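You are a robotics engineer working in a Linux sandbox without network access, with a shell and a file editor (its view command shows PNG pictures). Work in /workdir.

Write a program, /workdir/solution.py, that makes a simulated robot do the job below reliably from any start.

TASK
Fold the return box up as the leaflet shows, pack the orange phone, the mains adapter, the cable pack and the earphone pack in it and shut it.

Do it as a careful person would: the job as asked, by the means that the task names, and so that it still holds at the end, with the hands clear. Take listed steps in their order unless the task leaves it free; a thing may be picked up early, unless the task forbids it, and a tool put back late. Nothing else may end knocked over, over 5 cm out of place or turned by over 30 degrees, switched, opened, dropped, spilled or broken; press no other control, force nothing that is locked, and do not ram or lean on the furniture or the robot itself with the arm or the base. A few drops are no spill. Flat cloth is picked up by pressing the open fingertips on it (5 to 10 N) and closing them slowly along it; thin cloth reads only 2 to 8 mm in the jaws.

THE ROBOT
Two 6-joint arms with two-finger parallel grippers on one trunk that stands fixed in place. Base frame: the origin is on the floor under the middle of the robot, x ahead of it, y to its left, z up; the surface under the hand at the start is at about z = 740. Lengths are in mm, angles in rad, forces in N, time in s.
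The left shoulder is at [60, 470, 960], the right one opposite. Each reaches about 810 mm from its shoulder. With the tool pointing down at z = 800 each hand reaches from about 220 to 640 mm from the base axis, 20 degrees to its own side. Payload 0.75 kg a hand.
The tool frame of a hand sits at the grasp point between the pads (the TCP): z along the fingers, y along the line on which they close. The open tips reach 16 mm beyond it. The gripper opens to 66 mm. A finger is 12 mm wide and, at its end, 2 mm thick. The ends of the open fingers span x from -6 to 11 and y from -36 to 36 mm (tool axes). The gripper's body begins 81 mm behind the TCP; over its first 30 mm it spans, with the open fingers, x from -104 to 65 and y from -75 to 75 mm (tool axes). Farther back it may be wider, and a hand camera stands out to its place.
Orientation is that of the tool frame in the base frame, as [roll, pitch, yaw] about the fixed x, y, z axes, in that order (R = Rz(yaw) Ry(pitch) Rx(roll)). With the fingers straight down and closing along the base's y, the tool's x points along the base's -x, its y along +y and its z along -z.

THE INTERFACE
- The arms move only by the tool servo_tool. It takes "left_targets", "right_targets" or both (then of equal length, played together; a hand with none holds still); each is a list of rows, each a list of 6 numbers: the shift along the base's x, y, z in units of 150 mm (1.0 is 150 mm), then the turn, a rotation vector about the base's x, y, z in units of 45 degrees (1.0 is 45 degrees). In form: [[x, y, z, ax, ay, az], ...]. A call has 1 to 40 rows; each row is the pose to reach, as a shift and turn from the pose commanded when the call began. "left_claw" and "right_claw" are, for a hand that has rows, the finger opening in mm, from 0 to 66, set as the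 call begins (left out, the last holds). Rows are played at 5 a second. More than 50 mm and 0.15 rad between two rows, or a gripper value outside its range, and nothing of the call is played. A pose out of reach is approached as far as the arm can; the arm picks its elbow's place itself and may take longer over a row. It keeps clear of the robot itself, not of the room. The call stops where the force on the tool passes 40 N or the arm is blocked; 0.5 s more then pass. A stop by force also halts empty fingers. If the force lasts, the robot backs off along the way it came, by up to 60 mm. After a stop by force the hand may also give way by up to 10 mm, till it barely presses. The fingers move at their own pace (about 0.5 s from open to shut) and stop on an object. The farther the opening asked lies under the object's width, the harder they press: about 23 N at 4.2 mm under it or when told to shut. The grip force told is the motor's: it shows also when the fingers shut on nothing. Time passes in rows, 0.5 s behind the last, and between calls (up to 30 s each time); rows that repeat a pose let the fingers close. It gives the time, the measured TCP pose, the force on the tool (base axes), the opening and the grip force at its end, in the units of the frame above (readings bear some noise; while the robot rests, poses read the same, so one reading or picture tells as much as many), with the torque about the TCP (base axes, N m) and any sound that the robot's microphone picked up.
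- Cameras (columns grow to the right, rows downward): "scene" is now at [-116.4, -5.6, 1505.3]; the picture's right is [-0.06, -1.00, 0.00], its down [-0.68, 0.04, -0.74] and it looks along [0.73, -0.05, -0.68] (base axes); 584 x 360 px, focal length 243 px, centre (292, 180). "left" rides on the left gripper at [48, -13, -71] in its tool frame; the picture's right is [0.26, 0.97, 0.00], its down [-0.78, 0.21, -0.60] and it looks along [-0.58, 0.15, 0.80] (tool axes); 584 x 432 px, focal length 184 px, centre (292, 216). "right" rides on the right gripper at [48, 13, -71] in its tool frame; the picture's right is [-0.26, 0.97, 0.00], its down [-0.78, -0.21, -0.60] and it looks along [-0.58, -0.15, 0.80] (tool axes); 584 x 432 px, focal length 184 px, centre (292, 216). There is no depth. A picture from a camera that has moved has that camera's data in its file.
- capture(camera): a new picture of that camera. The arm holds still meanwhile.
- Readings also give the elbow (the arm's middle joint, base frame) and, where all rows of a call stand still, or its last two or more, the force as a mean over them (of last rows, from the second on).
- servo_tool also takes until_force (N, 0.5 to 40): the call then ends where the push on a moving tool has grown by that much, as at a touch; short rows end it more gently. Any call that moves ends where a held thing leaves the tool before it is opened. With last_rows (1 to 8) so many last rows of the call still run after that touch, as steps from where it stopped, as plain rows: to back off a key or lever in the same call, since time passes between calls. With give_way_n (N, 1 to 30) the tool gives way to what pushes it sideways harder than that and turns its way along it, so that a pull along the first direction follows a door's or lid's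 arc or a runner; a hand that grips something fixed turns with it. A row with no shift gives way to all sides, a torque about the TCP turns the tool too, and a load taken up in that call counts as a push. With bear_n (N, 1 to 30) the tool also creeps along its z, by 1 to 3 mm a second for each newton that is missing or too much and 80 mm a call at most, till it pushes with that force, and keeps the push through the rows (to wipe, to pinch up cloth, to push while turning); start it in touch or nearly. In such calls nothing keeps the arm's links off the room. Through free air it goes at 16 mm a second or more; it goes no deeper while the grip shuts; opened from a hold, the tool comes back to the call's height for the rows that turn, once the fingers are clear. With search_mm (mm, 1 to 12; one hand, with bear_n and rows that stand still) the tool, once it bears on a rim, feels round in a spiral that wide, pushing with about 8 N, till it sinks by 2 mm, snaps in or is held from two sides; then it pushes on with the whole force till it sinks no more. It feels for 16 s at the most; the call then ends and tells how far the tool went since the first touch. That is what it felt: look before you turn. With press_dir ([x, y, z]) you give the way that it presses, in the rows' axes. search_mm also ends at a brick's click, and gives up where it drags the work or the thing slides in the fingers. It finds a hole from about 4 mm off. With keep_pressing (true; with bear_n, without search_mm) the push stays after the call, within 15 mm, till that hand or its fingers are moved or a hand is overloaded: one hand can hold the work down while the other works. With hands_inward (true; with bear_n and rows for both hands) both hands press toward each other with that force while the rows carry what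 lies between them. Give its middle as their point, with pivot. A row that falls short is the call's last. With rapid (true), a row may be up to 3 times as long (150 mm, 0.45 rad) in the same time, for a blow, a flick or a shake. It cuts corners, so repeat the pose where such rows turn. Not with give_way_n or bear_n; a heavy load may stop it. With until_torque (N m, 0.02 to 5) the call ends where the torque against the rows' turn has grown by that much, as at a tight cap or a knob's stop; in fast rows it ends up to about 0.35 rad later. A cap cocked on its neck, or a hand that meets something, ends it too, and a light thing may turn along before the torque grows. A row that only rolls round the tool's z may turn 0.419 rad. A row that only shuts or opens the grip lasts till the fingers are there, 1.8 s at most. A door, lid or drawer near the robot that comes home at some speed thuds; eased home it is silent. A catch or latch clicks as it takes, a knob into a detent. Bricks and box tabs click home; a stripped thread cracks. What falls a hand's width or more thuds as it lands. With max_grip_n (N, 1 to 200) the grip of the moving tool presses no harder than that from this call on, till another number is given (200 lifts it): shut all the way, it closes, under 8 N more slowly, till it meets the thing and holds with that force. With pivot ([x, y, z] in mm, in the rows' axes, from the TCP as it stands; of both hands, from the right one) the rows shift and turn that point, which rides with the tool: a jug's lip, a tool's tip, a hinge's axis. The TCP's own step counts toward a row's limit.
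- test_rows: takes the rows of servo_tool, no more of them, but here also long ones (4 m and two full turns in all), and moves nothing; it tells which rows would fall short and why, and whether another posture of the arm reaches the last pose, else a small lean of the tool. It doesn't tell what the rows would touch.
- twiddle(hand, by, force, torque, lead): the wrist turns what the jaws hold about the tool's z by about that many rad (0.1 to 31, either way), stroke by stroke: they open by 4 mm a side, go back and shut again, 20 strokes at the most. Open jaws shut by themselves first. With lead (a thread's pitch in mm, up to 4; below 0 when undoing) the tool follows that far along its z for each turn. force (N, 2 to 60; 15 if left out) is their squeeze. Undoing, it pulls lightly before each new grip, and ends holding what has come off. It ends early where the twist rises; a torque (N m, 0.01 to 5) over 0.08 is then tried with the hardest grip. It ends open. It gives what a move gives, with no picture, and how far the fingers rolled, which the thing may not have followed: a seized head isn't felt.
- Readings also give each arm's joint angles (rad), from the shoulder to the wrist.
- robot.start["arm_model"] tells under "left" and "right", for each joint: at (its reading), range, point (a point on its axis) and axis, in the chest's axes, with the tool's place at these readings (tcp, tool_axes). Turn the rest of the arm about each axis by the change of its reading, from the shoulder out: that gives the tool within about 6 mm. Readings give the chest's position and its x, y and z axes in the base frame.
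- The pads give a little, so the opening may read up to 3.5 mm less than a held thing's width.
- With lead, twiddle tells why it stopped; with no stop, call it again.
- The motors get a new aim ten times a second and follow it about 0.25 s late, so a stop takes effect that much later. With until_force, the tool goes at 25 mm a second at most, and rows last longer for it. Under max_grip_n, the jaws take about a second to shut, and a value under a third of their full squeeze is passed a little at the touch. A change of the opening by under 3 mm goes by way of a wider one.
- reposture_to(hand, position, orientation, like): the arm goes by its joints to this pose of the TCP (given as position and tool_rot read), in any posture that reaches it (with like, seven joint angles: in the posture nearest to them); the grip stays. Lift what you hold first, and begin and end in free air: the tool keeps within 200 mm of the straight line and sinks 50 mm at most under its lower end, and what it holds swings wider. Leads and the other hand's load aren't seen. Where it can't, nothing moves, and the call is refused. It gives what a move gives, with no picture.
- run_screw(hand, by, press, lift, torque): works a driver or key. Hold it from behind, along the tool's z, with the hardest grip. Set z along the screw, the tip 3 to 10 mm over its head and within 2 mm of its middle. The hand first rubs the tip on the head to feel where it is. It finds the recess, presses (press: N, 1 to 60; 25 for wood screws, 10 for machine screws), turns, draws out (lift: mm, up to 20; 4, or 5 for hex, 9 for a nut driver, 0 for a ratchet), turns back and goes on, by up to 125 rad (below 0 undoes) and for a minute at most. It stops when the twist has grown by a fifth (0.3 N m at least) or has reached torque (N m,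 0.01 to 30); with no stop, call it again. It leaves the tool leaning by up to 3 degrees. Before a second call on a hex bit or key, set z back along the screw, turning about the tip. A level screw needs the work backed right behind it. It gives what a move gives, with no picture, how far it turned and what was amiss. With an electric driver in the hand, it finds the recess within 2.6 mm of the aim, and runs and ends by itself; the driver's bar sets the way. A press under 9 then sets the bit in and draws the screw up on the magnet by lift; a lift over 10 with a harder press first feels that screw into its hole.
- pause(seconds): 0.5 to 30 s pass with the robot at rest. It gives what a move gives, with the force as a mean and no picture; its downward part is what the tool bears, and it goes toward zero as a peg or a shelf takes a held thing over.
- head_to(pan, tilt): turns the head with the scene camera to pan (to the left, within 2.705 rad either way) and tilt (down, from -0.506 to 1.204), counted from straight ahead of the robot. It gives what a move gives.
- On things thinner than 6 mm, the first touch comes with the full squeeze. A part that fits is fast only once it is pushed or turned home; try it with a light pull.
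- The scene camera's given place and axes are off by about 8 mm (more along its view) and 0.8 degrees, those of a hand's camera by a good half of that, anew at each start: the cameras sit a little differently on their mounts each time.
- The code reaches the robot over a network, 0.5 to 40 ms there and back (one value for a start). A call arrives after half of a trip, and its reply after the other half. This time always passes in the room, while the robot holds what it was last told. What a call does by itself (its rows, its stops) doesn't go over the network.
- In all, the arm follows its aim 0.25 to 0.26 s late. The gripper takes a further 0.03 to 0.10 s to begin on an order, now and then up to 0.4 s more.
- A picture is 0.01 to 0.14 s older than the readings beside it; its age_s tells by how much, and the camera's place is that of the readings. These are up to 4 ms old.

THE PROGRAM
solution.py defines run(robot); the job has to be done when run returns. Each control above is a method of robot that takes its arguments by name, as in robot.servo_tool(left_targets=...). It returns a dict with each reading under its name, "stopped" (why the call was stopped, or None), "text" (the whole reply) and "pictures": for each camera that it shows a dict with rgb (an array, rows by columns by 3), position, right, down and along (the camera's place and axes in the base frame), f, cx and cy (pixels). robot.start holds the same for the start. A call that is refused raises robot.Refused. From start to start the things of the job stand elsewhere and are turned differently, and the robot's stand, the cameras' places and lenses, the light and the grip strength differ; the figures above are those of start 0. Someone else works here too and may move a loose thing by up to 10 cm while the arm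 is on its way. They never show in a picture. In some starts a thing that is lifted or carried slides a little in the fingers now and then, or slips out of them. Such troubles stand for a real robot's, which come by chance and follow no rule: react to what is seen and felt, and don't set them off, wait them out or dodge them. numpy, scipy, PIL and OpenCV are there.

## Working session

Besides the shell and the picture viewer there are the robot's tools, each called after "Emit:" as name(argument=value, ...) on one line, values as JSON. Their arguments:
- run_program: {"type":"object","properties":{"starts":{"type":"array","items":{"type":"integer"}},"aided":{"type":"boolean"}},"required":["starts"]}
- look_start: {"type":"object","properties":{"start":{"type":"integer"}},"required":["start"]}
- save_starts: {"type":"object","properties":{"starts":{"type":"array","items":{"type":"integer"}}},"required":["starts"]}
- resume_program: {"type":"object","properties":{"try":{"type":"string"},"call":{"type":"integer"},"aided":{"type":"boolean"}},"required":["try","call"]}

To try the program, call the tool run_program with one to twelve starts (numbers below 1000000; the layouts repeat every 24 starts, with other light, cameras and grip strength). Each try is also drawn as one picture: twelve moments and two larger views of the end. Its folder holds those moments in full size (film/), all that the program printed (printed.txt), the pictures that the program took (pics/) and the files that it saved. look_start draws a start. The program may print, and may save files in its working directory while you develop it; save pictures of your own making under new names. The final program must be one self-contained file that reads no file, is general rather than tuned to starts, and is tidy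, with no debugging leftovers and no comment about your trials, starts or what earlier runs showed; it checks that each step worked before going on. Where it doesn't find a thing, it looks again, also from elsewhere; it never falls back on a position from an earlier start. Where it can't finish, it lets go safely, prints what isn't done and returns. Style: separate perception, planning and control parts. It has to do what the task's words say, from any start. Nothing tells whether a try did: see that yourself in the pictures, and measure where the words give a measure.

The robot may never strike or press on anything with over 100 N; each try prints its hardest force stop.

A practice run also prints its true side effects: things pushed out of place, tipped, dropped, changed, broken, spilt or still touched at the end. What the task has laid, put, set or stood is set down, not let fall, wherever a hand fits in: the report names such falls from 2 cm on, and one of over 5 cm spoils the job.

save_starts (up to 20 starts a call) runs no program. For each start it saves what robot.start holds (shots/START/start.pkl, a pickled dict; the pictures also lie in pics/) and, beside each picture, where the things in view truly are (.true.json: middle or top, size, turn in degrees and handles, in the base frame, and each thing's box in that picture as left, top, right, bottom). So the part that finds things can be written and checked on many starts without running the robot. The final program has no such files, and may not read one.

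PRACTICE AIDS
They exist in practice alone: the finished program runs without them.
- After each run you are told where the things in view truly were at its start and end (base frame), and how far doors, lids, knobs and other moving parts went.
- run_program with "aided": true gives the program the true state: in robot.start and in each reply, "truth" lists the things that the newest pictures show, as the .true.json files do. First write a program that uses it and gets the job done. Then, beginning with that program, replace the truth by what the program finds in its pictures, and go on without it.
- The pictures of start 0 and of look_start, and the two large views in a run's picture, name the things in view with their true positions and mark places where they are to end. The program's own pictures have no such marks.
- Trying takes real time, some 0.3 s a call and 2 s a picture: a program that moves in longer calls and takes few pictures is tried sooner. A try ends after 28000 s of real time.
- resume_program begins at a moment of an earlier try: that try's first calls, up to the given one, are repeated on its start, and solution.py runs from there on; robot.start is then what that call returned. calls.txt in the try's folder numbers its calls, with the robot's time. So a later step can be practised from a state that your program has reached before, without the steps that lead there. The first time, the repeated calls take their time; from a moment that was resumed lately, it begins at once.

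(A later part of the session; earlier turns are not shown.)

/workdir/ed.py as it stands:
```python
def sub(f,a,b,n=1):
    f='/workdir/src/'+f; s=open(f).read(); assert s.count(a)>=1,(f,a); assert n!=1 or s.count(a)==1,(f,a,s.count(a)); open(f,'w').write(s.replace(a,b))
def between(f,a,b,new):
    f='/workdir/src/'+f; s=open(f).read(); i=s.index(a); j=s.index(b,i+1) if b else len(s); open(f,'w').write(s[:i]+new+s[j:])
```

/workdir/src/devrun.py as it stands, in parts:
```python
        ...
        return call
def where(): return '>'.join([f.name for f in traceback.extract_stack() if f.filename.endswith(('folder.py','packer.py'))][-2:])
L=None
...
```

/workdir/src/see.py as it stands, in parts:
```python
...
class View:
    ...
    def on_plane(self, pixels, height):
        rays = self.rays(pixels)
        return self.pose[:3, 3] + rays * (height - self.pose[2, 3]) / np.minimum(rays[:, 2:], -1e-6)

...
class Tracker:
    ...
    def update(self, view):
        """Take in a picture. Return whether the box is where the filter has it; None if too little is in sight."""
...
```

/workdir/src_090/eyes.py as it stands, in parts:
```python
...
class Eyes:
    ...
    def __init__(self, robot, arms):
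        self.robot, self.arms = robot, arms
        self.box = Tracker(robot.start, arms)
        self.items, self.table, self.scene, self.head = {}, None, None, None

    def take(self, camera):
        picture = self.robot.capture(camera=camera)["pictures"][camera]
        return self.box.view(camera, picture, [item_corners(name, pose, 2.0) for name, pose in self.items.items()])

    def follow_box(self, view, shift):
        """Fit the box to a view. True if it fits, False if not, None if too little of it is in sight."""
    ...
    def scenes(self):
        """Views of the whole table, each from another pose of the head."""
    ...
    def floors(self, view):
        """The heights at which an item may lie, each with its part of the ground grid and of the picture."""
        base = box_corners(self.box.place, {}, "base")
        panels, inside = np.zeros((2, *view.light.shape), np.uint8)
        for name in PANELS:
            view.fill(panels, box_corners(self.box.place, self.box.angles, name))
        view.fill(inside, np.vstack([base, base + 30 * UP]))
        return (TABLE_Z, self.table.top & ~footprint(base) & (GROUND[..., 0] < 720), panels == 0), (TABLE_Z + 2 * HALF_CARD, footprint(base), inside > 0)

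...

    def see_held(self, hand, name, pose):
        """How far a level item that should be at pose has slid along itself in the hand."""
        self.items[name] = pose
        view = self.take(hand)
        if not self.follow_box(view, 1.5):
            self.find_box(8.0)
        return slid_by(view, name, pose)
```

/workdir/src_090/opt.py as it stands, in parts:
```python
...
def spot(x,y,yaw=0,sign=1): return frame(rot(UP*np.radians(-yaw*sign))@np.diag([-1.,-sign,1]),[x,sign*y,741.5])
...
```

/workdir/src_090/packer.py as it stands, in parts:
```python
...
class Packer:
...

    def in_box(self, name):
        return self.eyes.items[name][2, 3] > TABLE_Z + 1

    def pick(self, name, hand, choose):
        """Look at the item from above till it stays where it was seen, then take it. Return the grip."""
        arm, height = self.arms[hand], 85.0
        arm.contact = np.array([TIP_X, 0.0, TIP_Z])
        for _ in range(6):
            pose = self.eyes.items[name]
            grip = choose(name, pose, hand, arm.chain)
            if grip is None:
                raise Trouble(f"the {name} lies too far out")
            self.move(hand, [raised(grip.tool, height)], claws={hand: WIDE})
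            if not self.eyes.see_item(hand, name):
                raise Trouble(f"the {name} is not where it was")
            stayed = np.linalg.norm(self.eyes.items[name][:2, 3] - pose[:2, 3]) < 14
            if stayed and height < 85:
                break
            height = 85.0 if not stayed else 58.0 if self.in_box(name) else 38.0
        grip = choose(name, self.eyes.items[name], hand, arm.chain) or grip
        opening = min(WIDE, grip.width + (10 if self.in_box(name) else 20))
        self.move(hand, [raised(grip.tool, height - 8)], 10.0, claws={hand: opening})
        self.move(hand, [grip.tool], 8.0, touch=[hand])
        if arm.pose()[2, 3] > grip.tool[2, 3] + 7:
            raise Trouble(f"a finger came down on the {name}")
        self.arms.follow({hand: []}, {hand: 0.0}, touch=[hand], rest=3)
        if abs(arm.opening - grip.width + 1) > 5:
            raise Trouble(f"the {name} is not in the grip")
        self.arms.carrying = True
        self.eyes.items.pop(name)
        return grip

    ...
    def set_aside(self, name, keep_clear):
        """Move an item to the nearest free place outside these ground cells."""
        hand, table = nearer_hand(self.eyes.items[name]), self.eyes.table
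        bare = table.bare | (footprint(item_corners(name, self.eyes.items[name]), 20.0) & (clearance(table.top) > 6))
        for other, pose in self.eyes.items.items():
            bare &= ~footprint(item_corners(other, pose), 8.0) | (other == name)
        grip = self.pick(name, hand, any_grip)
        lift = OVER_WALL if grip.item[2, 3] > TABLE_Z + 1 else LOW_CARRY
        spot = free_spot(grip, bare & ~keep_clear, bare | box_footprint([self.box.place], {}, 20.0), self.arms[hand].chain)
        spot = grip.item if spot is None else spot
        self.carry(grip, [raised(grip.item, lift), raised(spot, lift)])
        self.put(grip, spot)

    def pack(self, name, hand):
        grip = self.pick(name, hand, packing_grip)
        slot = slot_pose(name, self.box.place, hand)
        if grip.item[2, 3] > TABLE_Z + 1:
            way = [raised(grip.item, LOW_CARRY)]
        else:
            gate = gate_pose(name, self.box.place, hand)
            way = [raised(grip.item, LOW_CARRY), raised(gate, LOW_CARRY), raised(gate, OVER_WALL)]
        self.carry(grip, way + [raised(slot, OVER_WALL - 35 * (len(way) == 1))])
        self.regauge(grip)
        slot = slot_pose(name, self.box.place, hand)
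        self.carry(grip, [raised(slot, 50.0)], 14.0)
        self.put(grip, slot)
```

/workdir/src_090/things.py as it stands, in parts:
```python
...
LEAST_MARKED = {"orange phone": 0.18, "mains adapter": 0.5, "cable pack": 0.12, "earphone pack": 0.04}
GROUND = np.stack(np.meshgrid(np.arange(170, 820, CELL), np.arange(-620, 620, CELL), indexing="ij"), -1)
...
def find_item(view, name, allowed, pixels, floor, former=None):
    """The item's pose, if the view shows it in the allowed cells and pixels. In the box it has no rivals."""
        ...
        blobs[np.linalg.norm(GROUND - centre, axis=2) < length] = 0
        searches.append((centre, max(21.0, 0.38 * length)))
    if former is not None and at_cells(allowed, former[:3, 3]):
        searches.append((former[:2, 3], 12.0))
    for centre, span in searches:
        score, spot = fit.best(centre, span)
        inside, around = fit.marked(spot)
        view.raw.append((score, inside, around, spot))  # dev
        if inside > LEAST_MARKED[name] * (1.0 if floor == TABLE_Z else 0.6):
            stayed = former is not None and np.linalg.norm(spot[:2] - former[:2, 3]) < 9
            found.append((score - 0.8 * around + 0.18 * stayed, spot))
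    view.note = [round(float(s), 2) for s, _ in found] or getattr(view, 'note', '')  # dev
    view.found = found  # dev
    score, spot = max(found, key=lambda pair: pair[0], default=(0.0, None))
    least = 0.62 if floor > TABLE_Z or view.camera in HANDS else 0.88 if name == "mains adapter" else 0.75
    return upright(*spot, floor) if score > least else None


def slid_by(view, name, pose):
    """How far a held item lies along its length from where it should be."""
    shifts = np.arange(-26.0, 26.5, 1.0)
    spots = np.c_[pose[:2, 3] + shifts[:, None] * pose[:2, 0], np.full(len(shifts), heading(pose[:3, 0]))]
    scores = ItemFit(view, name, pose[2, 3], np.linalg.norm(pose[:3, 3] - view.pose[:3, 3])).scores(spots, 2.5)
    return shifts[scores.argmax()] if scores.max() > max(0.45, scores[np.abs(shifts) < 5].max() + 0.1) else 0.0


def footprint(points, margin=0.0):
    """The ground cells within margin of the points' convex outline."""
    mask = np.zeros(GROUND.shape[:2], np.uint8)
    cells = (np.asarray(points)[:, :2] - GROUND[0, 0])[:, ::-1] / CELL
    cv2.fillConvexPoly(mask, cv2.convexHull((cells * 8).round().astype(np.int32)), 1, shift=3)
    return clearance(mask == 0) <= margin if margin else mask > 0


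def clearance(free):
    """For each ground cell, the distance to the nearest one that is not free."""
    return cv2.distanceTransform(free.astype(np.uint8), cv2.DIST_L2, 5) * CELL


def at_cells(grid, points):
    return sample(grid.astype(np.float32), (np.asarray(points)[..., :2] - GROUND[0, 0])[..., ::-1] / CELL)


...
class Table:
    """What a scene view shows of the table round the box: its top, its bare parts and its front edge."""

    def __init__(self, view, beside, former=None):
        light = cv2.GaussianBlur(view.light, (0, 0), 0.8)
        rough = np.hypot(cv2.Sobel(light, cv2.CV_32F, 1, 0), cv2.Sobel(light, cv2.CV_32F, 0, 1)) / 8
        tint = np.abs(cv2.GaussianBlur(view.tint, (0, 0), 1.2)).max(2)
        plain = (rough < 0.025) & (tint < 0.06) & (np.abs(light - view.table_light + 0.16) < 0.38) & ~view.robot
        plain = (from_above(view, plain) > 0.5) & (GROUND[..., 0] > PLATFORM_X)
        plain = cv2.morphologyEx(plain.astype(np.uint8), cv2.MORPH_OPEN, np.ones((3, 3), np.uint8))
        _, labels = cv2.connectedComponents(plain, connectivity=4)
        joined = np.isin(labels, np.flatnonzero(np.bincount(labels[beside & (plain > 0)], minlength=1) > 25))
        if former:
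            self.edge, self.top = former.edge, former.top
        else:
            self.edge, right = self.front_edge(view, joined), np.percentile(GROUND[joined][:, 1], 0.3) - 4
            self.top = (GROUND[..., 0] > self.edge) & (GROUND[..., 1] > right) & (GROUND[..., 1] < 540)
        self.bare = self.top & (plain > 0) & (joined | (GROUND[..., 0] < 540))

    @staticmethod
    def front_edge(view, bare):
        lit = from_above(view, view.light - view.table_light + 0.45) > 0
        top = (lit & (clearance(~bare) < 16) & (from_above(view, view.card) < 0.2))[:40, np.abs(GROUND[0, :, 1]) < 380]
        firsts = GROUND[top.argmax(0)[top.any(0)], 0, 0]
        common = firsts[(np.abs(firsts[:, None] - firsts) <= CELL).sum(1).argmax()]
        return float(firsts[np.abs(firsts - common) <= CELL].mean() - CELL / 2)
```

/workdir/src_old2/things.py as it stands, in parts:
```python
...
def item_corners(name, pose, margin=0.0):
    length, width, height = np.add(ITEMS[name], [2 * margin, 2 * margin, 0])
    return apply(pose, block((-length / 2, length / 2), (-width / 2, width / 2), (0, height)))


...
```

View /workdir/v/a.png

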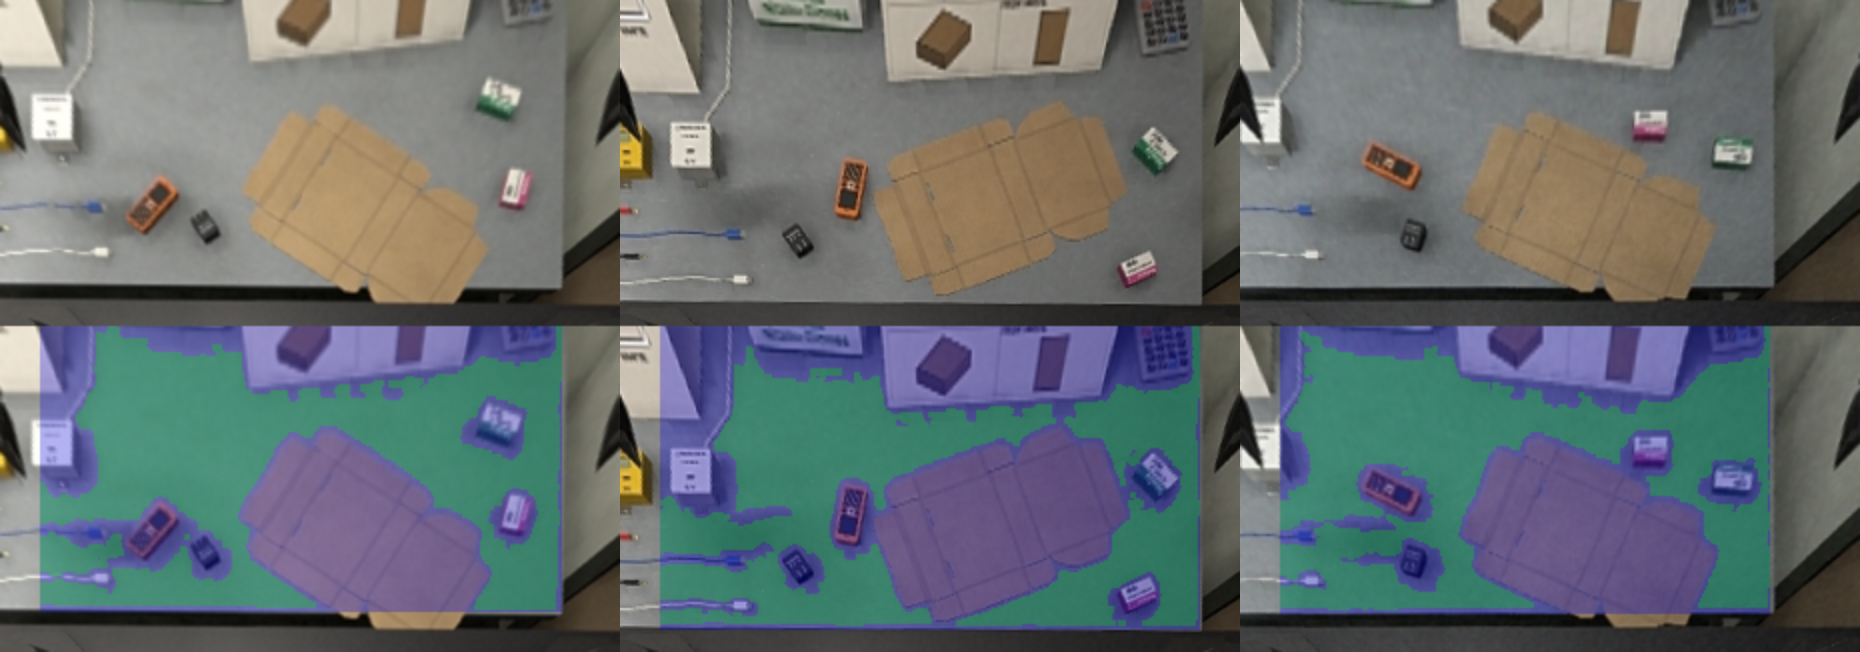

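```bash
cd /workdir && cat src/see.py
```

```text
import cv2
from types import SimpleNamespace
from blank import *

CARD_TINT, CARD_GREEN = 0.5, 0.38
WHITE = 261.0           # the value of a clipped channel
USUAL_LIGHT = (115, 190)
FIRM = 0.05             # a crease that is known to within so many degrees is locked and does not creep
PLATFORM_X = 220.0      # the robot's own platform hides what lies nearer
LID_SHAPES = [(wall, lid) for wall in range(35, 90, 6) for lid in np.arange(0, 94, 1.5)]
FRONT_SHAPES = ([(wall, top, top / 6) for wall in range(14, 78, 3) for top in range(8, 66, 4)]
                + [(wall, 52, inner) for wall in range(29, 78, 3) for inner in range(16, 80, 4)]
                + [(90, 72, 107), (90, 84, 96), (89, 80, 88), (89, 88, 76), (89, 96, 62)])


def camera_frame(picture):
    axes = Rotation.from_matrix(np.c_[picture["right"], picture["down"], picture["along"]]).as_matrix()
    return frame(axes, picture["position"])


def ramp(values, zero, one):
    return np.clip((values - zero) / (one - zero), 0, 1)


def sample(image, pixels):
    """Interpolated values of an image at pixels of any shape."""
    flat = pixels.reshape(-1, 2).astype(np.float32)
    grid = np.resize(flat, (len(flat) // 1024 + 1, 1024, 2)) if len(flat) else np.zeros((1, 1, 2), np.float32)
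    values = cv2.remap(image, grid, None, cv2.INTER_LINEAR, borderMode=cv2.BORDER_REPLICATE)
    return values.reshape(-1, *image.shape[2:])[:len(flat)].reshape(pixels.shape[:-1] + image.shape[2:])


class View:
    """One picture, with maps of its light, its tint against the table's, the card in it and what hides things."""

    def __init__(self, camera, picture):
        self.camera, self.focal = camera, picture["f"]
        self.middle = np.array([picture["cx"], picture["cy"]]) - 0.5
        self.given = self.pose = camera_frame(picture)
        self.rgb = cv2.GaussianBlur(picture["rgb"].astype(np.float32), (0, 0), 0.7) + 6
        self.light = np.log(self.rgb.mean(2))
        self.tint = np.log(self.rgb[..., :2] / self.rgb[..., 2:])

    def on_table(self):
        """Tint and light at the lit places in the table's plane."""
        pixels, depth = self.project(block(np.arange(280, 680, 8), np.arange(-420, 420, 8), TABLE_Z))
        pixels = pixels[self.shows(pixels, depth)]
        light = sample(self.light, pixels)
        lit = light > min(np.log(75), np.percentile(light, 80) - 0.5) if len(light) else []
        return sample(self.tint, pixels)[lit], light[lit]

    def balance(self):
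        """The camera's cast and gain, from the table: the least warm of the things that fill much of its plane."""
        tint, light = self.on_table()
        table = tint[:, 0] < np.percentile(tint[:, 0], 10) + 0.2
        unclipped = table & (light < np.log(WHITE - 25))
        level = np.median(light[table])
        return np.median(tint[unclipped if unclipped.sum() > 30 else table], axis=0), np.clip(level, *np.log(USUAL_LIGHT)) - level

    def correct(self, grey, gain):
        """Take out cast and gain. Where red or green is clipped and blue is not, they are restored to the card's."""
        clipped = ramp(self.rgb, WHITE - 13, WHITE - 4)
        red, green = np.moveaxis((self.tint - grey) * (1 - clipped[..., 2:]), 2, 0)
        green = green + clipped[..., 1] * np.maximum(CARD_GREEN * ramp(green, -0.015, 0.065) - green, 0)
        red = red + clipped[..., 0] * np.maximum(np.clip(green, 0, CARD_GREEN) / 0.6 - red, 0)
        self.tint = np.dstack([red, green]).astype(np.float32)
        restored = np.log(self.rgb[..., 2] * (1 + np.exp(self.tint + grey).sum(2)) / 3)
        self.light = (np.maximum(self.light, restored) + gain).astype(np.float32)
        self.glare = (clipped[..., 1] * (red < 0.25)).astype(np.float32)

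    def classify(self, shapes, things):
        tint, light = self.on_table()
        self.table_light = np.median(np.r_[light[np.abs(tint).max(1) < 0.06], np.log(130)])
        red, green = self.tint[..., 0], self.tint[..., 1]
        self.warmth = np.clip(red, 0, CARD_TINT) / CARD_TINT
        self.card = ramp(red, 0.15, 0.35) * ramp(red, 1.25, 1.05) * ramp(np.abs(green - 0.6 * red), 0.26, 0.16)
        robot = np.zeros(red.shape, np.uint8)
        for shape in shapes:
            self.fill(robot, shape)
        self.robot = cv2.dilate(robot, np.ones((7, 7), np.uint8)) > 0
        dark = (self.light < np.log(62)) & (red < 0.3) | (self.light < np.log(26))
        self.dark = cv2.morphologyEx(dark.astype(np.float32), cv2.MORPH_OPEN, np.ones((4, 4), np.uint8))
        self.card, self.warmth = self.card * (1 - self.dark), self.warmth * (1 - self.dark)
        hiding = self.dark.astype(np.uint8) & cv2.dilate(robot, np.ones((25, 25), np.uint8))
        for thing in things:
            self.fill(hiding, thing)
        self.blind = np.maximum(cv2.dilate(hiding, np.ones((3, 3), np.uint8)), self.robot).astype(np.float32)
        self.blind[[0, 1, -2, -1]] = self.blind[:, [0, 1, -2, -1]] = 1

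    def project(self, points):
        local = (points - self.pose[:3, 3]) @ self.pose[:3, :3]
        return self.focal * local[..., :2] / np.maximum(local[..., 2:], 1.0) + self.middle, local[..., 2]

    def rays(self, pixels):
        """Directions in the base frame, one unit deep."""
        return np.c_[(pixels - self.middle) / self.focal, np.ones(len(pixels))] @ self.pose[:3, :3].T

    def on_plane(self, pixels, height):
        rays = self.rays(pixels)
        return self.pose[:3, 3] + rays * (height - self.pose[2, 3]) / np.minimum(rays[:, 2:], -1e-6)

    def shows(self, pixels, depth):
        return (depth > 20) & (pixels > 3).all(-1) & (pixels < np.array(self.light.shape[::-1]) - 4).all(-1)

    def fill(self, mask, points):
        """Mark the outline of a convex body."""
        pixels, depth = self.project(points)
        if (depth > 6).sum() > 2:
            hull = cv2.convexHull(np.clip(pixels[depth > 6] * 8, -30000, 30000).round().astype(np.int32))
            cv2.fillConvexPoly(mask, hull, 1, shift=3)


class Outline:
    """Points along all edges of the blank's panels, and how a camera sees them."""

    def __init__(self, step=6.0):
        self.table_edge = 295.0
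        self.sides = np.tile([0.0, 0.0, 1.0], (len(PANELS), 8, 1))
        rows = []
        for index, panel in enumerate(PANELS.values()):
            for k, (a, b) in enumerate(zip(panel.outline, np.roll(panel.outline, -1, 0))):
                along, count = unit(b - a), int(np.linalg.norm(b - a) / step)
                outward = np.array([along[1], -along[0]])
                self.sides[index, k] = [*outward, outward @ a]
                rows += [(*(a + (b - a) * (i + 0.5) / count), 0, *outward, 0, index) for i in range(count)]
        rows = np.array(rows)
        at_tabs = (rows[:, 1] < -176) & (np.abs(rows[:, 0]) > TABS[0]) & (np.abs(rows[:, 0]) < TABS[1])
        rows = rows[~at_tabs]
        self.points, self.outward, self.panel = rows[:, :3], rows[:, 3:6], rows[:, 6].astype(int)
        beyond = np.broadcast_to((self.points + 0.3 * self.outward)[:, :2], (len(PANELS), len(rows), 2))
        self.crease = (self.outside(beyond) < 0).any(0)

    def outside(self, flat):
        """How far points (a set for each panel) lie outside of that panel."""
        return (flat @ self.sides[:, :, :2].transpose(0, 2, 1) - self.sides[:, None, :, 2]).max(2)

    def depths(self, frames, eye, rays, margin):
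        """The depth at which each ray meets each panel; infinite where it misses."""
        origins = ((eye - frames[:, :3, 3])[:, None] @ frames[:, :3, :3])
        ways = rays @ frames[:, :3, :3]
        depth = -origins[..., 2] / np.where(np.abs(ways[..., 2]) < 1e-9, 1e-9, ways[..., 2])
        inside = self.outside(origins[..., :2] + ways[..., :2] * depth[..., None]) < margin
        return np.where(inside & (depth > 0), depth, np.inf)

    def seen(self, view, place, angles, names):
        """The named panels' edges that the view shows, against card, the room (free) or the table (plain)."""
        frames = np.array([place @ f for f in folded(angles).values()])
        chosen = np.isin(self.panel, [i for i, name in enumerate(PANELS) if name in names])
        panel, crease, eye = self.panel[chosen], self.crease[chosen], view.pose[:3, 3]
        axes = frames[panel, :3, :3]
        points = np.einsum("nij,nj->ni", axes, self.points[chosen]) + frames[panel, :3, 3]
        outward = np.einsum("nij,nj->ni", axes, self.outward[chosen])
        facing = axes[:, :, 2] * np.sign(np.sum(axes[:, :, 2] * (eye - points), 1))[:, None]
        across = np.cross(np.cross(facing, outward), points - eye)
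        across *= (np.sign(np.sum(across * outward, 1)) / (np.linalg.norm(across, axis=1) + 1e-9))[:, None]
        normal = (across @ view.pose[:3, :3])[:, :2]
        normal /= np.linalg.norm(normal, axis=1)[:, None] + 1e-9
        pixels, depth = view.project(points)
        scale = view.focal / np.maximum(depth, 20)
        hidden = (self.depths(frames, eye, view.rays(pixels), 1.0) < depth - 5).any(0)
        behind = self.depths(frames, eye, view.rays(pixels + normal * np.maximum(2.5, 5 * scale)[:, None]), 0.0)
        free = np.isinf(behind.min(0))
        ground = frames[behind.argmin(0), :3, 2]
        ground *= np.sign(np.sum(ground * (eye - points), 1))[:, None]
        rim = np.where(crease[:, None], across, facing * np.sign(np.sum(facing * across, 1))[:, None])
        points = points + HALF_CARD * np.where(free[:, None], rim, facing)
        pixels, depth = view.project(points)
        keep = view.shows(pixels, depth) & ~hidden & (free | (np.sum(ground * facing, 1) < 0.9))
        keep &= np.maximum(sample(view.blind, pixels), sample(view.blind, pixels + 2.5 * normal)) < 0.5
        keep &= (points[:, 0] > PLATFORM_X + 6) & (sample(np.maximum(view.dark, view.glare), pixels - 4 * normal) < 0.5)
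        error = np.hypot(np.where(free, 0.4, 0.8), scale * np.where(free, np.where(crease, 0.9, 0.4), 1.4))
        slope = across * (scale / (np.sum(normal * (across @ view.pose[:3, :3])[:, :2], 1) + 1e-9))[:, None]
        x, y, _ = view.on_plane(pixels, TABLE_Z).T
        plain = free & (x > self.table_edge + 12) & (x < 560) & (np.abs(y) < 440)
        parts = dict(points=points, pixels=pixels, normal=normal, slope=slope, free=free, plain=plain, error=error, panel=panel)
        return SimpleNamespace(**{key: value[keep] for key, value in parts.items()})


def edge_strength(view, edges, shifts):
    """For each edge point and each shift along its normal: how much it looks like its kind of edge, 0 to 1."""
    def read(image, offset):
        return sample(image, edges.pixels[:, None] + (shifts + offset)[..., None] * edges.normal[:, None])

    inner, outer = read(view.card, -2.0), read(view.card, 2.5)
    against_room = (read(view.warmth, -1.0) - read(view.warmth, 1.0)) * (inner > 0.5) * (outer < 0.5)
    against_card = np.tanh(5 * np.abs(read(view.light, -1.0) - read(view.light, 1.0))) * (inner > 0.5) * (outer > 0.5)
    clear = np.maximum(read(view.blind, -2.0), read(view.blind, 2.5)) < 0.5
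    return np.maximum(against_room * edges.free[:, None], against_card * ~edges.plain[:, None]) * clear


def match_edges(view, edges, reach):
    """How far each edge truly lies along its normal, and whether it was found within reach."""
    step = 0.5 if reach.max() < 10 else 1.0
    shifts = np.arange(-reach.max() - step, reach.max() + 1.5 * step, step)
    strength = edge_strength(view, edges, shifts[None])
    peaks = (strength[:, 1:-1] >= strength[:, :-2]) & (strength[:, 1:-1] >= strength[:, 2:])
    weights = np.maximum(1 - 0.6 * (shifts[1:-1] / reach[:, None]) ** 2, 0) * (np.abs(shifts[1:-1]) <= reach[:, None])
    best = (strength[:, 1:-1] * peaks * weights).argmax(1)
    rows = np.arange(len(best))
    before, top, after = (strength[rows, best + k] for k in range(3))
    between = np.clip(0.5 * (before - after) / np.minimum(before - 2 * top + after, -1e-6), -0.5, 0.5)
    return shifts[best + 1] + step * between, (top * peaks[rows, best] * (weights[rows, best] > 0)) > 0.2


def finger_outline(sign):
    """Points on the rim of an open finger's end as its camera sees it, in tool axes, and the rim's direction."""
    rims = (((9.05, 34.4, 16), (15.6, 46.1, -14), 10), ((8, 33, 16), (0.2, 33, 16), 6),
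            ((-0.85, 33, 16), (-10.45, 35.35, -14), 10))
    points = [a + np.subtract(b, a) * t for a, b, count in rims for t in np.linspace(0.1, 0.8, count)]
    ways = [unit(np.subtract(b, a)) for a, b, count in rims for _ in range(count)]
    return np.array(points) * [1, sign, 1], np.array(ways) * [1, sign, 1]


def match_finger(view, tool, sign):
    """Rim points of one finger, their normals in the picture, and how far along those the rim truly lies."""
    points, ways = finger_outline(sign)
    points, ways = apply(tool, points), ways @ tool[:3, :3].T
    pixels = view.project(points)[0]
    normal = (view.project(points + ways)[0] - pixels)[:, ::-1] * [1, -1]
    inward = view.project(apply(tool, [3, 35 * sign, 6]))[0] - pixels
    normal *= (-np.sign(np.sum(normal * inward, 1)) / np.linalg.norm(normal, axis=1))[:, None]
    moves = block(np.arange(-20, 21), np.arange(-20, 21), 0)[:, None, :2]
    contrast = sample(view.light, pixels + moves + 2 * normal) - sample(view.light, pixels + moves - 2 * normal)
    move = moves[np.tanh(3 * contrast).sum(1).argmax(), 0]
    shifts = np.arange(-3, 3.01, 0.25)
    line = (pixels + move)[:, None] + shifts[:, None] * normal[:, None]
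    rise = np.exp(sample(view.light, line + 0.7 * normal[:, None])) - np.exp(sample(view.light, line - 0.7 * normal[:, None]))
    weights = np.maximum(rise - 0.6 * rise.max(1)[:, None], 0) + 1e-9
    clear = rise.max(1) > 15
    return points[clear], normal[clear], (normal @ move + weights @ shifts / weights.sum(1))[clear]


class Tracker:
    """Kalman filter over the arms' joint errors, the cameras' mounts, the box's place and its crease angles."""

    JOINTS = {"left": slice(0, 6), "right": slice(6, 12)}
    MOUNT = {"left": slice(12, 18), "right": slice(18, 24), "scene": slice(24, 30)}
    SHAKE, PLACE, ANGLES = slice(30, 36), slice(36, 39), slice(39, 39 + len(CREASES))
    KNOWN = 6.0

    def __init__(self, start, arms):
        self.arms, self.outline, self.greys, self.mirror = arms, Outline(), {}, 1.0
        self.mounts = {h: inverse(read_pose(start, h)) @ camera_frame(start["pictures"][h]) for h in HANDS}
        self.finger_fits, self.last_known = {hand: 0 for hand in HANDS}, {name: 0.0 for name in CREASES}
        hand = [2.7, 2.7, 4.3, 0.006, 0.006, 0.006]
        self.shake = np.array([0.7] * 3 + [0.003] * 3)
        self.state = np.zeros(self.ANGLES.stop)
        self.doubt = np.diag(np.r_[[0.012, 0.015, 0.02, 0.03, 0.03, 0.03] * 2, hand, hand, 1.8 * np.array(hand),
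                                   self.shake, 10, 10, 0.05, [0.004] * len(CREASES)] ** 2)

    @property
    def place(self):
        return self.place_at(self.state[self.PLACE])

    @property
    def angles(self):
        return dict(zip(CREASES, np.degrees(self.state[self.ANGLES])))

    def place_at(self, spot):
        """The blank's frame at x, y and a heading of its lid; mirrored so that x is the near side."""
        axes = rot(UP * (spot[2] - np.pi / 2)) @ np.diag([self.mirror, 1, 1])
        return frame(axes, [*spot[:2], TABLE_Z + HALF_CARD])

    def spread(self, name):
        index = self.ANGLES.start + CREASES.index(name)
        return np.degrees(np.sqrt(self.doubt[index, index]))

    def knows(self, names):
        return all(self.spread(name) < self.KNOWN for name in names)

    def reset(self, part, values, spreads):
        self.state[part] = values
        self.doubt[part, :] = self.doubt[:, part] = 0
        self.doubt[part, part] = np.diag(np.square(spreads))

    def expect(self, name, angle, spread):
        """A crease was worked and should now stand at about this angle."""
        index = self.ANGLES.start + CREASES.index(name)
        if self.knows([name]):
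            self.last_known[name] = self.angles[name]
        self.reset(slice(index, index + 1), np.radians(angle), np.radians([spread]))

    def mistrust(self):
        """The work was broken off: the creases that were not seen since may still be as they were."""
        for name, angle in self.angles.items():
            if not self.knows([name]):
                former = self.last_known[name]
                self.expect(name, (angle + former) / 2, max(abs(angle - former) / 4 + 8, self.spread(name)))

    def loosen(self, shift):
        """The box may have slid by about so many mm, and its creases and the joints' errors may have crept."""
        self.doubt[self.PLACE, self.PLACE] += np.diag(np.square([shift, shift, shift / 170]))
        self.doubt[:12, :12] += np.diag(np.tile([0.0004] * 3 + [0.0012] * 3, 2) ** 2)
        creeping = [angle > 3 and FIRM < self.spread(name) < 3.5 for name, angle in self.angles.items()]
        self.doubt[self.ANGLES, self.ANGLES] += np.diag(np.radians(1.5) ** 2 * np.array(creeping))

    def moved_to(self, place, shift):
        self.reset(self.PLACE, [*place[:2, 3], np.arctan2(place[1, 1], place[0, 1])], [shift, shift, shift / 170])

    def aim(self, view):
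        """Give the view its true pose; return how that pose changes with the state."""
        change, mount, shake = np.zeros((6, len(self.state))), self.state[self.MOUNT[view.camera]], self.state[self.SHAKE]
        pose = view.given
        if view.camera in HANDS:
            chain, links = self.arms[view.camera].chain, []
            tool = chain.forward(view.joints + self.state[self.JOINTS[view.camera]], links)[0]
            pose = tool @ self.mounts[view.camera]
            change[:, self.JOINTS[view.camera]] = np.vstack([np.cross(links[1], pose[:3, 3] - links[0]).T, links[1].T])
        change[:, self.MOUNT[view.camera]] = np.kron(np.eye(2), pose[:3, :3])
        change[:, self.SHAKE] = np.eye(6)
        view.pose = displaced(pose @ frame(rot(mount[3:]), mount[:3]), shake)
        return change

    def view(self, camera, picture, things=()):
        """Prepare a picture; things are bodies that may hide the box."""
        view = View(camera, picture)
        self.reset(self.SHAKE, 0.0, self.shake * (1 if camera not in HANDS or self.arms[camera].free else 2.5))
        if camera in HANDS:
            arm = self.arms[camera]
            view.joints = arm.chain.solve(view.given @ inverse(self.mounts[camera]), arm.q)[0]
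        self.aim(view)
        if camera not in self.greys:
            self.greys[camera] = view.balance()
        shapes = [shape for h in HANDS if h != camera for shape in self.arms[h].shapes()]
        if camera in HANDS:
            if self.finger_fits[camera] < 4 and self.arms[camera].opening > 65:
                self.fit_fingers(view)
            shapes += [apply(self.tool(view), part) for part in hand_parts(self.arms[camera].opening)[:2]]
        view.correct(*self.greys[camera])
        view.classify(shapes, things)
        return view

    def tool(self, view):
        """The pose of the tool that carries this view's camera."""
        mount = self.state[self.MOUNT[view.camera]]
        return view.pose @ inverse(self.mounts[view.camera] @ frame(rot(mount[3:]), mount[:3]))

    def fit_fingers(self, view):
        """The open fingertips show how the camera sits on its mount."""
        points, normal, shifts = (np.concatenate(part) for part in zip(*[match_finger(view, self.tool(view), s) for s in (-1, 1)]))
        if len(points) < 48:
            return
        local = apply(inverse(view.pose), points)
        slope = np.c_[normal, -np.sum(normal * local[:, :2], 1) / local[:, 2]] * view.focal / local[:, 2:]
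        rows = np.zeros((len(points), len(self.state)))
        rows[:, self.MOUNT[view.camera]] = -np.c_[slope, np.cross(local, slope)]
        gain = self.doubt @ rows.T @ np.linalg.inv(rows @ self.doubt @ rows.T + 1.2 ** 2 * np.eye(len(rows)))
        if np.std(rows @ gain @ shifts - shifts) < 0.45:
            self.state += gain @ shifts
            if self.finger_fits[view.camera]:
                self.doubt -= gain @ rows @ self.doubt
            self.finger_fits[view.camera] += 1
            self.aim(view)

    def slopes(self, view, edges, change):
        """How far each edge moves along its normal with each part of the state."""
        slope, place = edges.slope, self.place
        rows = -np.c_[slope, np.cross(edges.points - view.pose[:3, 3], slope)] @ change
        rows[:, self.PLACE] = np.c_[slope[:, :2], np.cross(edges.points - place[:3, 3], slope)[:, 2]]
        frames, names = folded(self.angles), np.array(list(PANELS))[edges.panel]
        for index, name in enumerate(CREASES):
            pose, moves = place @ frames[name], np.isin(names, carried_by(name))
            lever = edges.points[moves] - apply(pose, PANELS[name].hinge)
            axis = self.mirror * pose[:3, :3] @ PANELS[name].axis
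            rows[moves, self.ANGLES.start + index] = np.cross(lever, slope[moves]) @ axis
        return rows

    def refine(self, view, names):
        """Fit the named panels' edges; return the number of free edge points in sight and the share that fit."""
        prior, firmness = self.state.copy(), np.linalg.inv(self.doubt)
        doubt, count, share = self.doubt, 0, 0.0
        for shrink in (1.0, 0.6, 0.35, 0.2, 0.1, 0.0):
            change = self.aim(view)
            edges = self.outline.seen(view, self.place, self.angles, names)
            if len(edges.free) < 12:
                break
            rows = self.slopes(view, edges, change)
            unsure = np.minimum(2.5 * np.sqrt(np.sum(rows @ self.doubt * rows, 1)), 30.0) * shrink
            shifts, found = match_edges(view, edges, np.minimum(unsure + 1.5 + 2 * edges.error, 32.0))
            found &= edges.free | (unsure < 5)
            step = np.zeros(len(prior))
            for width in (1.0, 0.5, 0.3, 0.3):
                miss = (rows @ step - shifts) / (2 * edges.error + width * unsure)
                weights = found / (2.2 * edges.error + 0.2 * unsure) ** 2 / (1 + miss ** 2) ** 2
                doubt = np.linalg.inv(rows.T @ (rows * weights[:, None]) + firmness)
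                step = doubt @ (rows.T @ (weights * shifts) - firmness @ (self.state - prior))
            self.state += step
            fits = found & (np.abs(rows @ step - shifts) < 0.5 + 2 * edges.error)
            count = (edges.plain | fits & edges.free).sum()
            share = (fits & edges.free).sum() / max(count, 1)
        self.aim(view)
        return SimpleNamespace(doubt=(doubt + doubt.T) / 2, count=count, share=share)

    def support(self, view, angles, names, sways):
        """How well the picture bears out the named panels at these angles, with the state off by the best of sways."""
        edges = self.outline.seen(view, self.place, angles, names)
        if not len(edges.free):
            return 0.0
        moves = self.slopes(view, edges, self.aim(view)) @ sways.T
        shifts = moves[..., None] + np.outer(0.4 + edges.error, [-1.4, -0.7, 0, 0.7, 1.4])[:, None]
        strength = edge_strength(view, edges, shifts.reshape(len(moves), -1)).reshape(shifts.shape)
        strength = (ramp(strength, 0.1, 0.5) * [0.6, 0.9, 1, 0.9, 0.6]).max(2)
        within = edges.pixels[:, None] + edges.normal[:, None] * (moves - 1.5 - edges.error[:, None])[..., None]
        scores = np.where(edges.free[:, None], strength - 0.4, 0.7 * strength - 0.3) - 0.6 * (1 - sample(view.card, within))
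        return float(scores.sum(0).max())

    def sways(self, doubt, count=160):
        """Errors that the box's and the camera's poses may well have."""
        poses = slice(0, self.ANGLES.start)
        sways = np.zeros((count, len(self.state)))
        sways[1:, poses] = np.random.default_rng(0).normal(size=(count - 1, poses.stop)) @ np.linalg.cholesky(doubt[poses, poses]).T
        return sways

    def search(self, view, name, sways):
        """Try all angles that a crease may have, and take the best one if it stands out."""
        angle, spread = self.angles[name], self.spread(name)
        names = [n for n in carried_by(name) if n == name or self.spread(n) < self.KNOWN]
        step = np.degrees(2.0 / max(PANELS[n].length for n in names))
        tries = np.arange(max(-35.0 if "ear" in name.split() else -1.0, angle - 3 * spread), min(170.0, angle + 3 * spread), step)
        scores = np.array([self.support(view, {**self.angles, name: a}, names, sways) for a in tries])
        scores -= 0.8 * ((tries - angle) / spread) ** 2
        best = scores.argmax()
        rivals = np.r_[scores[np.abs(tries - tries[best]) > 13], -1.0]
        self.note = (name, tries[best], scores[best], rivals.max())  # dev
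        if scores[best] > 2.5 and scores[best] > rivals.max() + 2.0:
            self.expect(name, tries[best], 4.0)

    def search_run(self, view, names, tries, sways):
        """Try the angles of a run of panels together: the edges of one are easily taken for another's."""
        expected, spreads = np.array([(self.angles[name], self.spread(name)) for name in names]).T
        tries = [angles for angles in tries if (np.abs(angles - expected) < 3.2 * spreads).all()] or [expected]
        scores = [self.support(view, {**self.angles, **dict(zip(names, angles))}, names, sways) for angles in tries]
        best = np.argmax(scores)
        self.note = (np.round(tries[best]), round(scores[best],1), round(max([0]+[s for s, t in zip(scores, tries) if abs(t[0]-tries[best][0])>20 or abs(sum(t)-sum(tries[best]))>40]),1))  # dev
        for name, angle in zip(names, tries[best]):
            self.expect(name, angle, 4.0)

    def known_panels(self):
        loose = [n for name in CREASES if self.spread(name) > self.KNOWN for n in carried_by(name)]
        return [name for name in PANELS if name not in loose]

    def update(self, view):
        """Take in a picture. Return whether the box is where the filter has it; None if too little is in sight."""
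        before = self.state.copy(), self.doubt.copy()
        if len(self.known_panels()) < len(PANELS):
            sways = self.sways(2 * self.refine(view, self.known_panels()).doubt + 0.1 * self.doubt)
            if view.camera == "scene" and min(self.spread("back wall"), self.spread("lid")) > 2 * self.KNOWN:
                self.search_run(view, ["back wall", "lid"], LID_SHAPES, sways[:1])
            if min(self.spread(name) for name in FRONT) > self.KNOWN:
                self.search_run(view, FRONT, FRONT_SHAPES, sways[:40])
            for name in CREASES:
                if self.spread(name) > self.KNOWN and PANELS[name].parent in self.known_panels():
                    self.search(view, name, sways)
            self.state[:self.ANGLES.start] = before[0][:self.ANGLES.start]
        fit = self.refine(view, self.known_panels())
        self.fit = fit  # dev
        if fit.count < 15 or fit.share < 0.6:
            self.state, self.doubt = before
            self.aim(view)
            return None if fit.count < 15 else False
        self.doubt = fit.doubt
        return True

    def best_spot(self, view, spot, span, turn, step):
        """The place near spot where the box's outline best parts card from the rest, and its score."""
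        edges = self.outline.seen(view, self.place_at(spot), self.angles, self.known_panels())
        every = np.flatnonzero(edges.free)[::2]
        out = edges.slope[every] / np.linalg.norm(edges.slope[every], axis=1)[:, None]
        probes = np.r_[edges.points[every] - step * out, edges.points[every] + step * out] - [*spot[:2], 0]
        signs = np.repeat([1.0, -1.0], len(every)) / max(len(every), 1)
        shifts = block(np.arange(-span, span + 1, step), np.arange(-span, span + 1, step), 0) + [*spot[:2], 0]
        card = (view.card - 0.5) * (1 - view.blind)
        best = (-1.0, spot)
        for angle in np.arange(-turn, turn + 1e-3, step / 170):
            scores = sample(card, view.project(shifts[:, None] + probes @ rot(UP * angle).T)[0]) @ signs
            if scores.max() > best[0]:
                best = (scores.max(), np.r_[shifts[scores.argmax(), :2], spot[2] + angle])
        return best

    def find(self, view, spots, span, turn):
        """Search a scene picture for the box around the given spots; tell whether it was found."""
        rough = [self.best_spot(view, spot, span, turn, 14.0)[1] for spot in spots]
        _, spot = max((self.best_spot(view, spot, 20, 0.12, 5.0) for spot in rough), key=lambda found: found[0])
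        before = self.state.copy(), self.doubt.copy()
        self.reset(self.PLACE, spot, [8.0, 8.0, 0.05])
        if self.update(view):
            return True
        self.state, self.doubt = before
        return False

    def find_blank(self, view):
        spots = [np.array([400.0, -60 * side, side * np.pi / 2]) for side in (-1, 1)]
        if not self.find(view, spots, 168, 0.9):
            return False
        self.mirror = -np.sign(np.sin(self.state[self.PLACE][2]))
        return True
```

```bash
cd /workdir && cat ed.py && python - <<'E'
from ed import *
sub('things.py','''        if inside > LEAST_MARKED[name] * (1.0 if floor == TABLE_Z else 0.6):
            stayed = former is not None and np.linalg.norm(spot[:2] - former[:2, 3]) < 9
''','''        if inside > LEAST_MARKED[name] * (1.0 if floor == TABLE_Z else 0.6) and at_cells(allowed, spot):
            stayed = former is not None and np.linalg.norm(spot[:2] - former[:2, 3]) < 11
''')
sub('things.py','''    @staticmethod
    def front_edge''','''    def pixels(self, view):
        """The part of a picture that shows the table's top or low things on it."""
        pixels = np.argwhere(np.ones(view.light.shape))[:, ::-1]
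        on_top = [at_cells(self.top, view.on_plane(pixels, TABLE_Z + height)) > 0 for height in (0.0, 22.0)]
        return np.any(on_top, 0).reshape(view.light.shape)

    @staticmethod
    def front_edge''')
sub('eyes.py','''        self.items, self.table, self.scene, self.head = {}, None, None, None
''','''        self.table, self.scene, self.head = None, None, None
        self.items, self.last_seen, self.ruled_out = {}, {}, {}
''')
between('eyes.py','''        return (TABLE_Z, self.table.top''','''    def see_held''','''        top = (clearance(self.table.top) > 6) & ~footprint(base) & (GROUND[..., 0] < 720)
        return ((TABLE_Z, top, (panels == 0) & self.table.pixels(view)),
                (TABLE_Z + 2 * HALF_CARD, footprint(base), inside > 0))

    def search(self, view, name, within=True):
        """Look for an item, first on the floor on which it last lay."""
        former = self.items.get(name, self.last_seen.get(name))
        others = [footprint(item_corners(other, pose)) for other, pose in self.items.items() if other != name]
        for floor, cells, pixels in self.floors(view)[::-1 if former is not None and in_box(former) else 1]:
            cells = cells & within & ~np.any(others, 0)
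            pose = find_item(view, name, cells, pixels, floor, former) if cells.any() else None
            if pose is not None:
                self.items[name] = pose
                return True
        return False

    def find_items(self, names):
        """Find the items in the last scene view, or else in new ones; return those that stay unseen."""
        self.last_seen.update({name: self.items.pop(name) for name in names if name in self.items})
        within = {name: np.logical_not(self.ruled_out.pop(name, False)) for name in names}
        missing = [name for name in names if not self.search(self.scene, name, within[name])]
        for view in self.scenes() if missing else ():
            self.follow_box(view, 1.0)
            missing = [name for name in missing if not self.search(view, name, within[name])]
            if not missing:
                break
        return missing

    def see_item(self, hand, name):
        """Refine an item's pose with a hand's camera, searching farther out if it has been moved."""
        view = self.take(hand)
        self.follow_box(view, 0.5)
        distance = np.linalg.norm(GROUND - self.items[name][:2, 3], axis=2)
        if self.search(view, name, distance < 35) or self.search(view, name, distance < 150):
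            return True
        self.ruled_out[name] = distance < 25
        return False

''')
sub('things.py','''def slid_by(''','''def in_box(pose):
    return pose[2, 3] > TABLE_Z + 1


def slid_by(''')
sub('packer.py','''    def in_box(self, name):
        return self.eyes.items[name][2, 3] > TABLE_Z + 1

''','')
sub('packer.py','58.0 if self.in_box(name) else','58.0 if in_box(pose) else')
sub('packer.py','(10 if self.in_box(name) else 20)','(10 if in_box(pose) else 20)')
sub('packer.py','OVER_WALL if grip.item[2, 3] > TABLE_Z + 1 else','OVER_WALL if in_box(grip.item) else')
sub('packer.py','if grip.item[2, 3] > TABLE_Z + 1:','if in_box(grip.item):')
E
sed -n 40,100p src/eyes.py; ./o.sh 090_start154 "== raise_back" | head -70
```

```text
def sub(f,a,b,n=1):
    f='/workdir/src/'+f; s=open(f).read(); assert s.count(a)>=1,(f,a); assert n!=1 or s.count(a)==1,(f,a,s.count(a)); open(f,'w').write(s.replace(a,b))
def between(f,a,b,new):
    f='/workdir/src/'+f; s=open(f).read(); i=s.index(a); j=s.index(b,i+1) if b else len(s); open(f,'w').write(s[:i]+new+s[j:])
            yield self.scene

    def find_blank(self):
        return any(self.box.find_blank(view) for view in self.scenes())

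    def find_box(self, shift):
        """Find the box again after it was worked on or moved."""
        spots = [self.box.state[self.box.PLACE].copy()]
        return any(self.follow_box(view, shift) or self.box.find(view, spots, 140, 1.0) for view in self.scenes())

    def read_table(self):
        beside = box_footprint([self.box.place], self.box.angles, 40.0)
        self.table = Table(self.scene, beside | self.table.bare if self.table else beside, self.table)
        self.box.outline.table_edge = self.table.edge

    def floors(self, view):
        """The heights at which an item may lie, each with its part of the ground grid and of the picture."""
        base = box_corners(self.box.place, {}, "base")
        panels, inside = np.zeros((2, *view.light.shape), np.uint8)
        for name in PANELS:
            view.fill(panels, box_corners(self.box.place, self.box.angles, name))
        view.fill(inside, np.vstack([base, base + 30 * UP]))
        top = (clearance(self.table.top) > 6) & ~footprint(base) & (GROUND[..., 0] < 720)
        return ((TABLE_Z, top, (panels == 0) & self.table.pixels(view)),
                (TABLE_Z + 2 * HALF_CARD, footprint(base), inside > 0))

    def search(self, view, name, within=True):
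        """Look for an item, first on the floor on which it last lay."""
        former = self.items.get(name, self.last_seen.get(name))
        others = [footprint(item_corners(other, pose)) for other, pose in self.items.items() if other != name]
        for floor, cells, pixels in self.floors(view)[::-1 if former is not None and in_box(former) else 1]:
            cells = cells & within & ~np.any(others, 0)
            pose = find_item(view, name, cells, pixels, floor, former) if cells.any() else None
            if pose is not None:
                self.items[name] = pose
                return True
        return False

    def find_items(self, names):
        """Find the items in the last scene view, or else in new ones; return those that stay unseen."""
        self.last_seen.update({name: self.items.pop(name) for name in names if name in self.items})
        within = {name: np.logical_not(self.ruled_out.pop(name, False)) for name in names}
        missing = [name for name in names if not self.search(self.scene, name, within[name])]
        for view in self.scenes() if missing else ():
            self.follow_box(view, 1.0)
            missing = [name for name in missing if not self.search(view, name, within[name])]
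            if not missing:
                break
        return missing

    def see_item(self, hand, name):
        """Refine an item's pose with a hand's camera, searching farther out if it has been moved."""
        view = self.take(hand)
        self.follow_box(view, 0.5)
        distance = np.linalg.norm(GROUND - self.items[name][:2, 3], axis=2)
        if self.search(view, name, distance < 35) or self.search(view, name, distance < 150):
            return True
        self.ruled_out[name] = distance < 25
        return False

    def see_held(self, hand, name, pose):
== raise_back call 819 clock 1189 [379 1 181.6] FW89 WT84 IW95? BW41 lid6 flap68 NS89? NFE90? NBE91 nw101 FS89? FFE90? FBE90? fw101
- slide the box @819
  822l 84/0.83 e-1,-5,-0.7 grip_wall
  829s 307/0.98 e1,-8,-0.1 
    item mains s [295, 336, 751] t0 e10,-864,35 [0.73, 0.5, 0.92]
- pack the earphone pack @829
  831r 0/0.00 none e0,-8,-0.3 flap68:71 pick
    item earph r [437, -399, 749] t0 e-10,-7,-1 [1.27, 1.27]
  833r 0/0.00 none e0,-8,-0.3 pick
    item earph r [437, -399, 749] t0 e-10,-7,-2 [1.36, 1.36]
  838r 38/0.89 e-1,-7,-0.5 regauge
    held earph guess [419, 38, 838] t5 e-3,-10,-1 z840 slid 0.0
  846s 303/0.98 e-0,-8,-0.2 
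    item mains s [295, 336, 751] t0 e8,-863,35 [0.73, 0.93, 0.47, 0.44]
    item mains s [295, 336, 751] t0 e8,-863,35 [0.73, 0.93, 0.47, 0.44]
- pack the cable pack @846
  848r 0/0.00 none e-1,-8,-0.1 pick
    item cable r [611, -362, 750] t0 e-9,-10,-1 [1.22, 1.22]
  850r 0/0.00 none e-1,-8,-0.1 pick
    item cable r [611, -362, 750] t0 e-9,-10,-1 [1.37, 1.37]
  855r 73/0.96 e-1,-8,-0.7 regauge
    held cable guess [401, -37, 841] t0 e-4,-9,-1 z840 slid 0.0
  863s 304/0.98 e-2,-8,-0.2 
    item mains s [295, 336, 751] t0 e7,-863,35 [0.73, 0.9, 0.47, 0.54]
    item mains s [295, 336, 751] t0 e7,-863,35 [0.73, 0.9, 0.47, 0.54]
- pack the orange phone @863
  865l 83/0.96 e-2,-9,-0.3 pick
    item orang l [400, 316, 748] t0 e3,-7,-1 [1.27, 1.27]
  867l 45/0.93 e-1,-9,-0.3 pick
    item orang l [400, 316, 748] t0 e3,-7,-0 [1.24, 1.24]
  872l 29/1.00 e-2,-8,-0.4 flap68?:75 regauge
    held orang guess [347, -17, 837] t0 e-2,-4,-0 z836 slid 0.0
  880s 302/0.97 e1,-9,-0.6 lid6?:8~3 nw101:106 
    item mains s [295, 336, 751] t0 e8,-863,46 [0.77, 0.93, 0.57]
    item mains s [295, 336, 751] t0 e8,-863,46 [0.77, 0.93, 0.57]
- pack the mains adapter @880
  882r 0/0.00 none e1,-9,-0.6 pick
    item mains r NOT FOUND 
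    item mains r NOT FOUND [0.43]
  !! pack the mains adapter: the mains adapter is not where it was
  888s 302/0.97 e-0,-9,-0.4 fw101?:107~4 
    item mains s [295, 336, 751] t0 e7,-864,35 [0.74, 0.93, 0.43]
- pack the mains adapter @888
  890r 0/0.00 none e-0,-9,-0.4 pick
    item mains r NOT FOUND [0.54]
    item mains r NOT FOUND [0.47, 0.53, 0.36]
  !! pack the mains adapter: the mains adapter is not where it was
  896s 302/0.97 e-1,-9,-0.3 
    item mains s [295, 336, 751] t0 e7,-864,35 [0.76, 0.9, 0.6]
- pack the mains adapter @896
  898r 0/0.00 none e-1,-9,-0.3 pick
    item mains r NOT FOUND [0.53]
    item mains r NOT FOUND [0.53, 0.35, 0.34]
  !! pack the mains adapter: the mains adapter is not where it was
  904s 302/0.97 e-1,-9,-0.3 fw101?:111~3 
    item mains s [295, 336, 751] t0 e7,-864,35 [0.75, 0.97, 0.42]
- pack the mains adapter @904
  906r 0/0.00 none e-1,-9,-0.3 pick
    item mains r NOT FOUND [0.52]
    item mains r NOT FOUND [0.29, 0.52, 0.32]
  !! pack the mains adapter: the mains adapter is not where it was
  912s 302/0.97 e-1,-9,-0.3 FBE89:87~3 
    item mains s [295, 336, 751] t0 e5,-861,47 [0.76, 0.94]
- pack the mains adapter @912
  914r 0/0.00 none e-1,-9,-0.3 pick
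    item mains r NOT FOUND 
    item mains r NOT FOUND [0.55, 0.45]
  !! pack the mains adapter: the mains adapter is not where it was
  920s 302/0.97 e-1,-9,-0.3 fw101?:116~3 
    item mains s [295, 336, 751] t0 e6,-862,47 [0.75, 0.91, 0.66]
```

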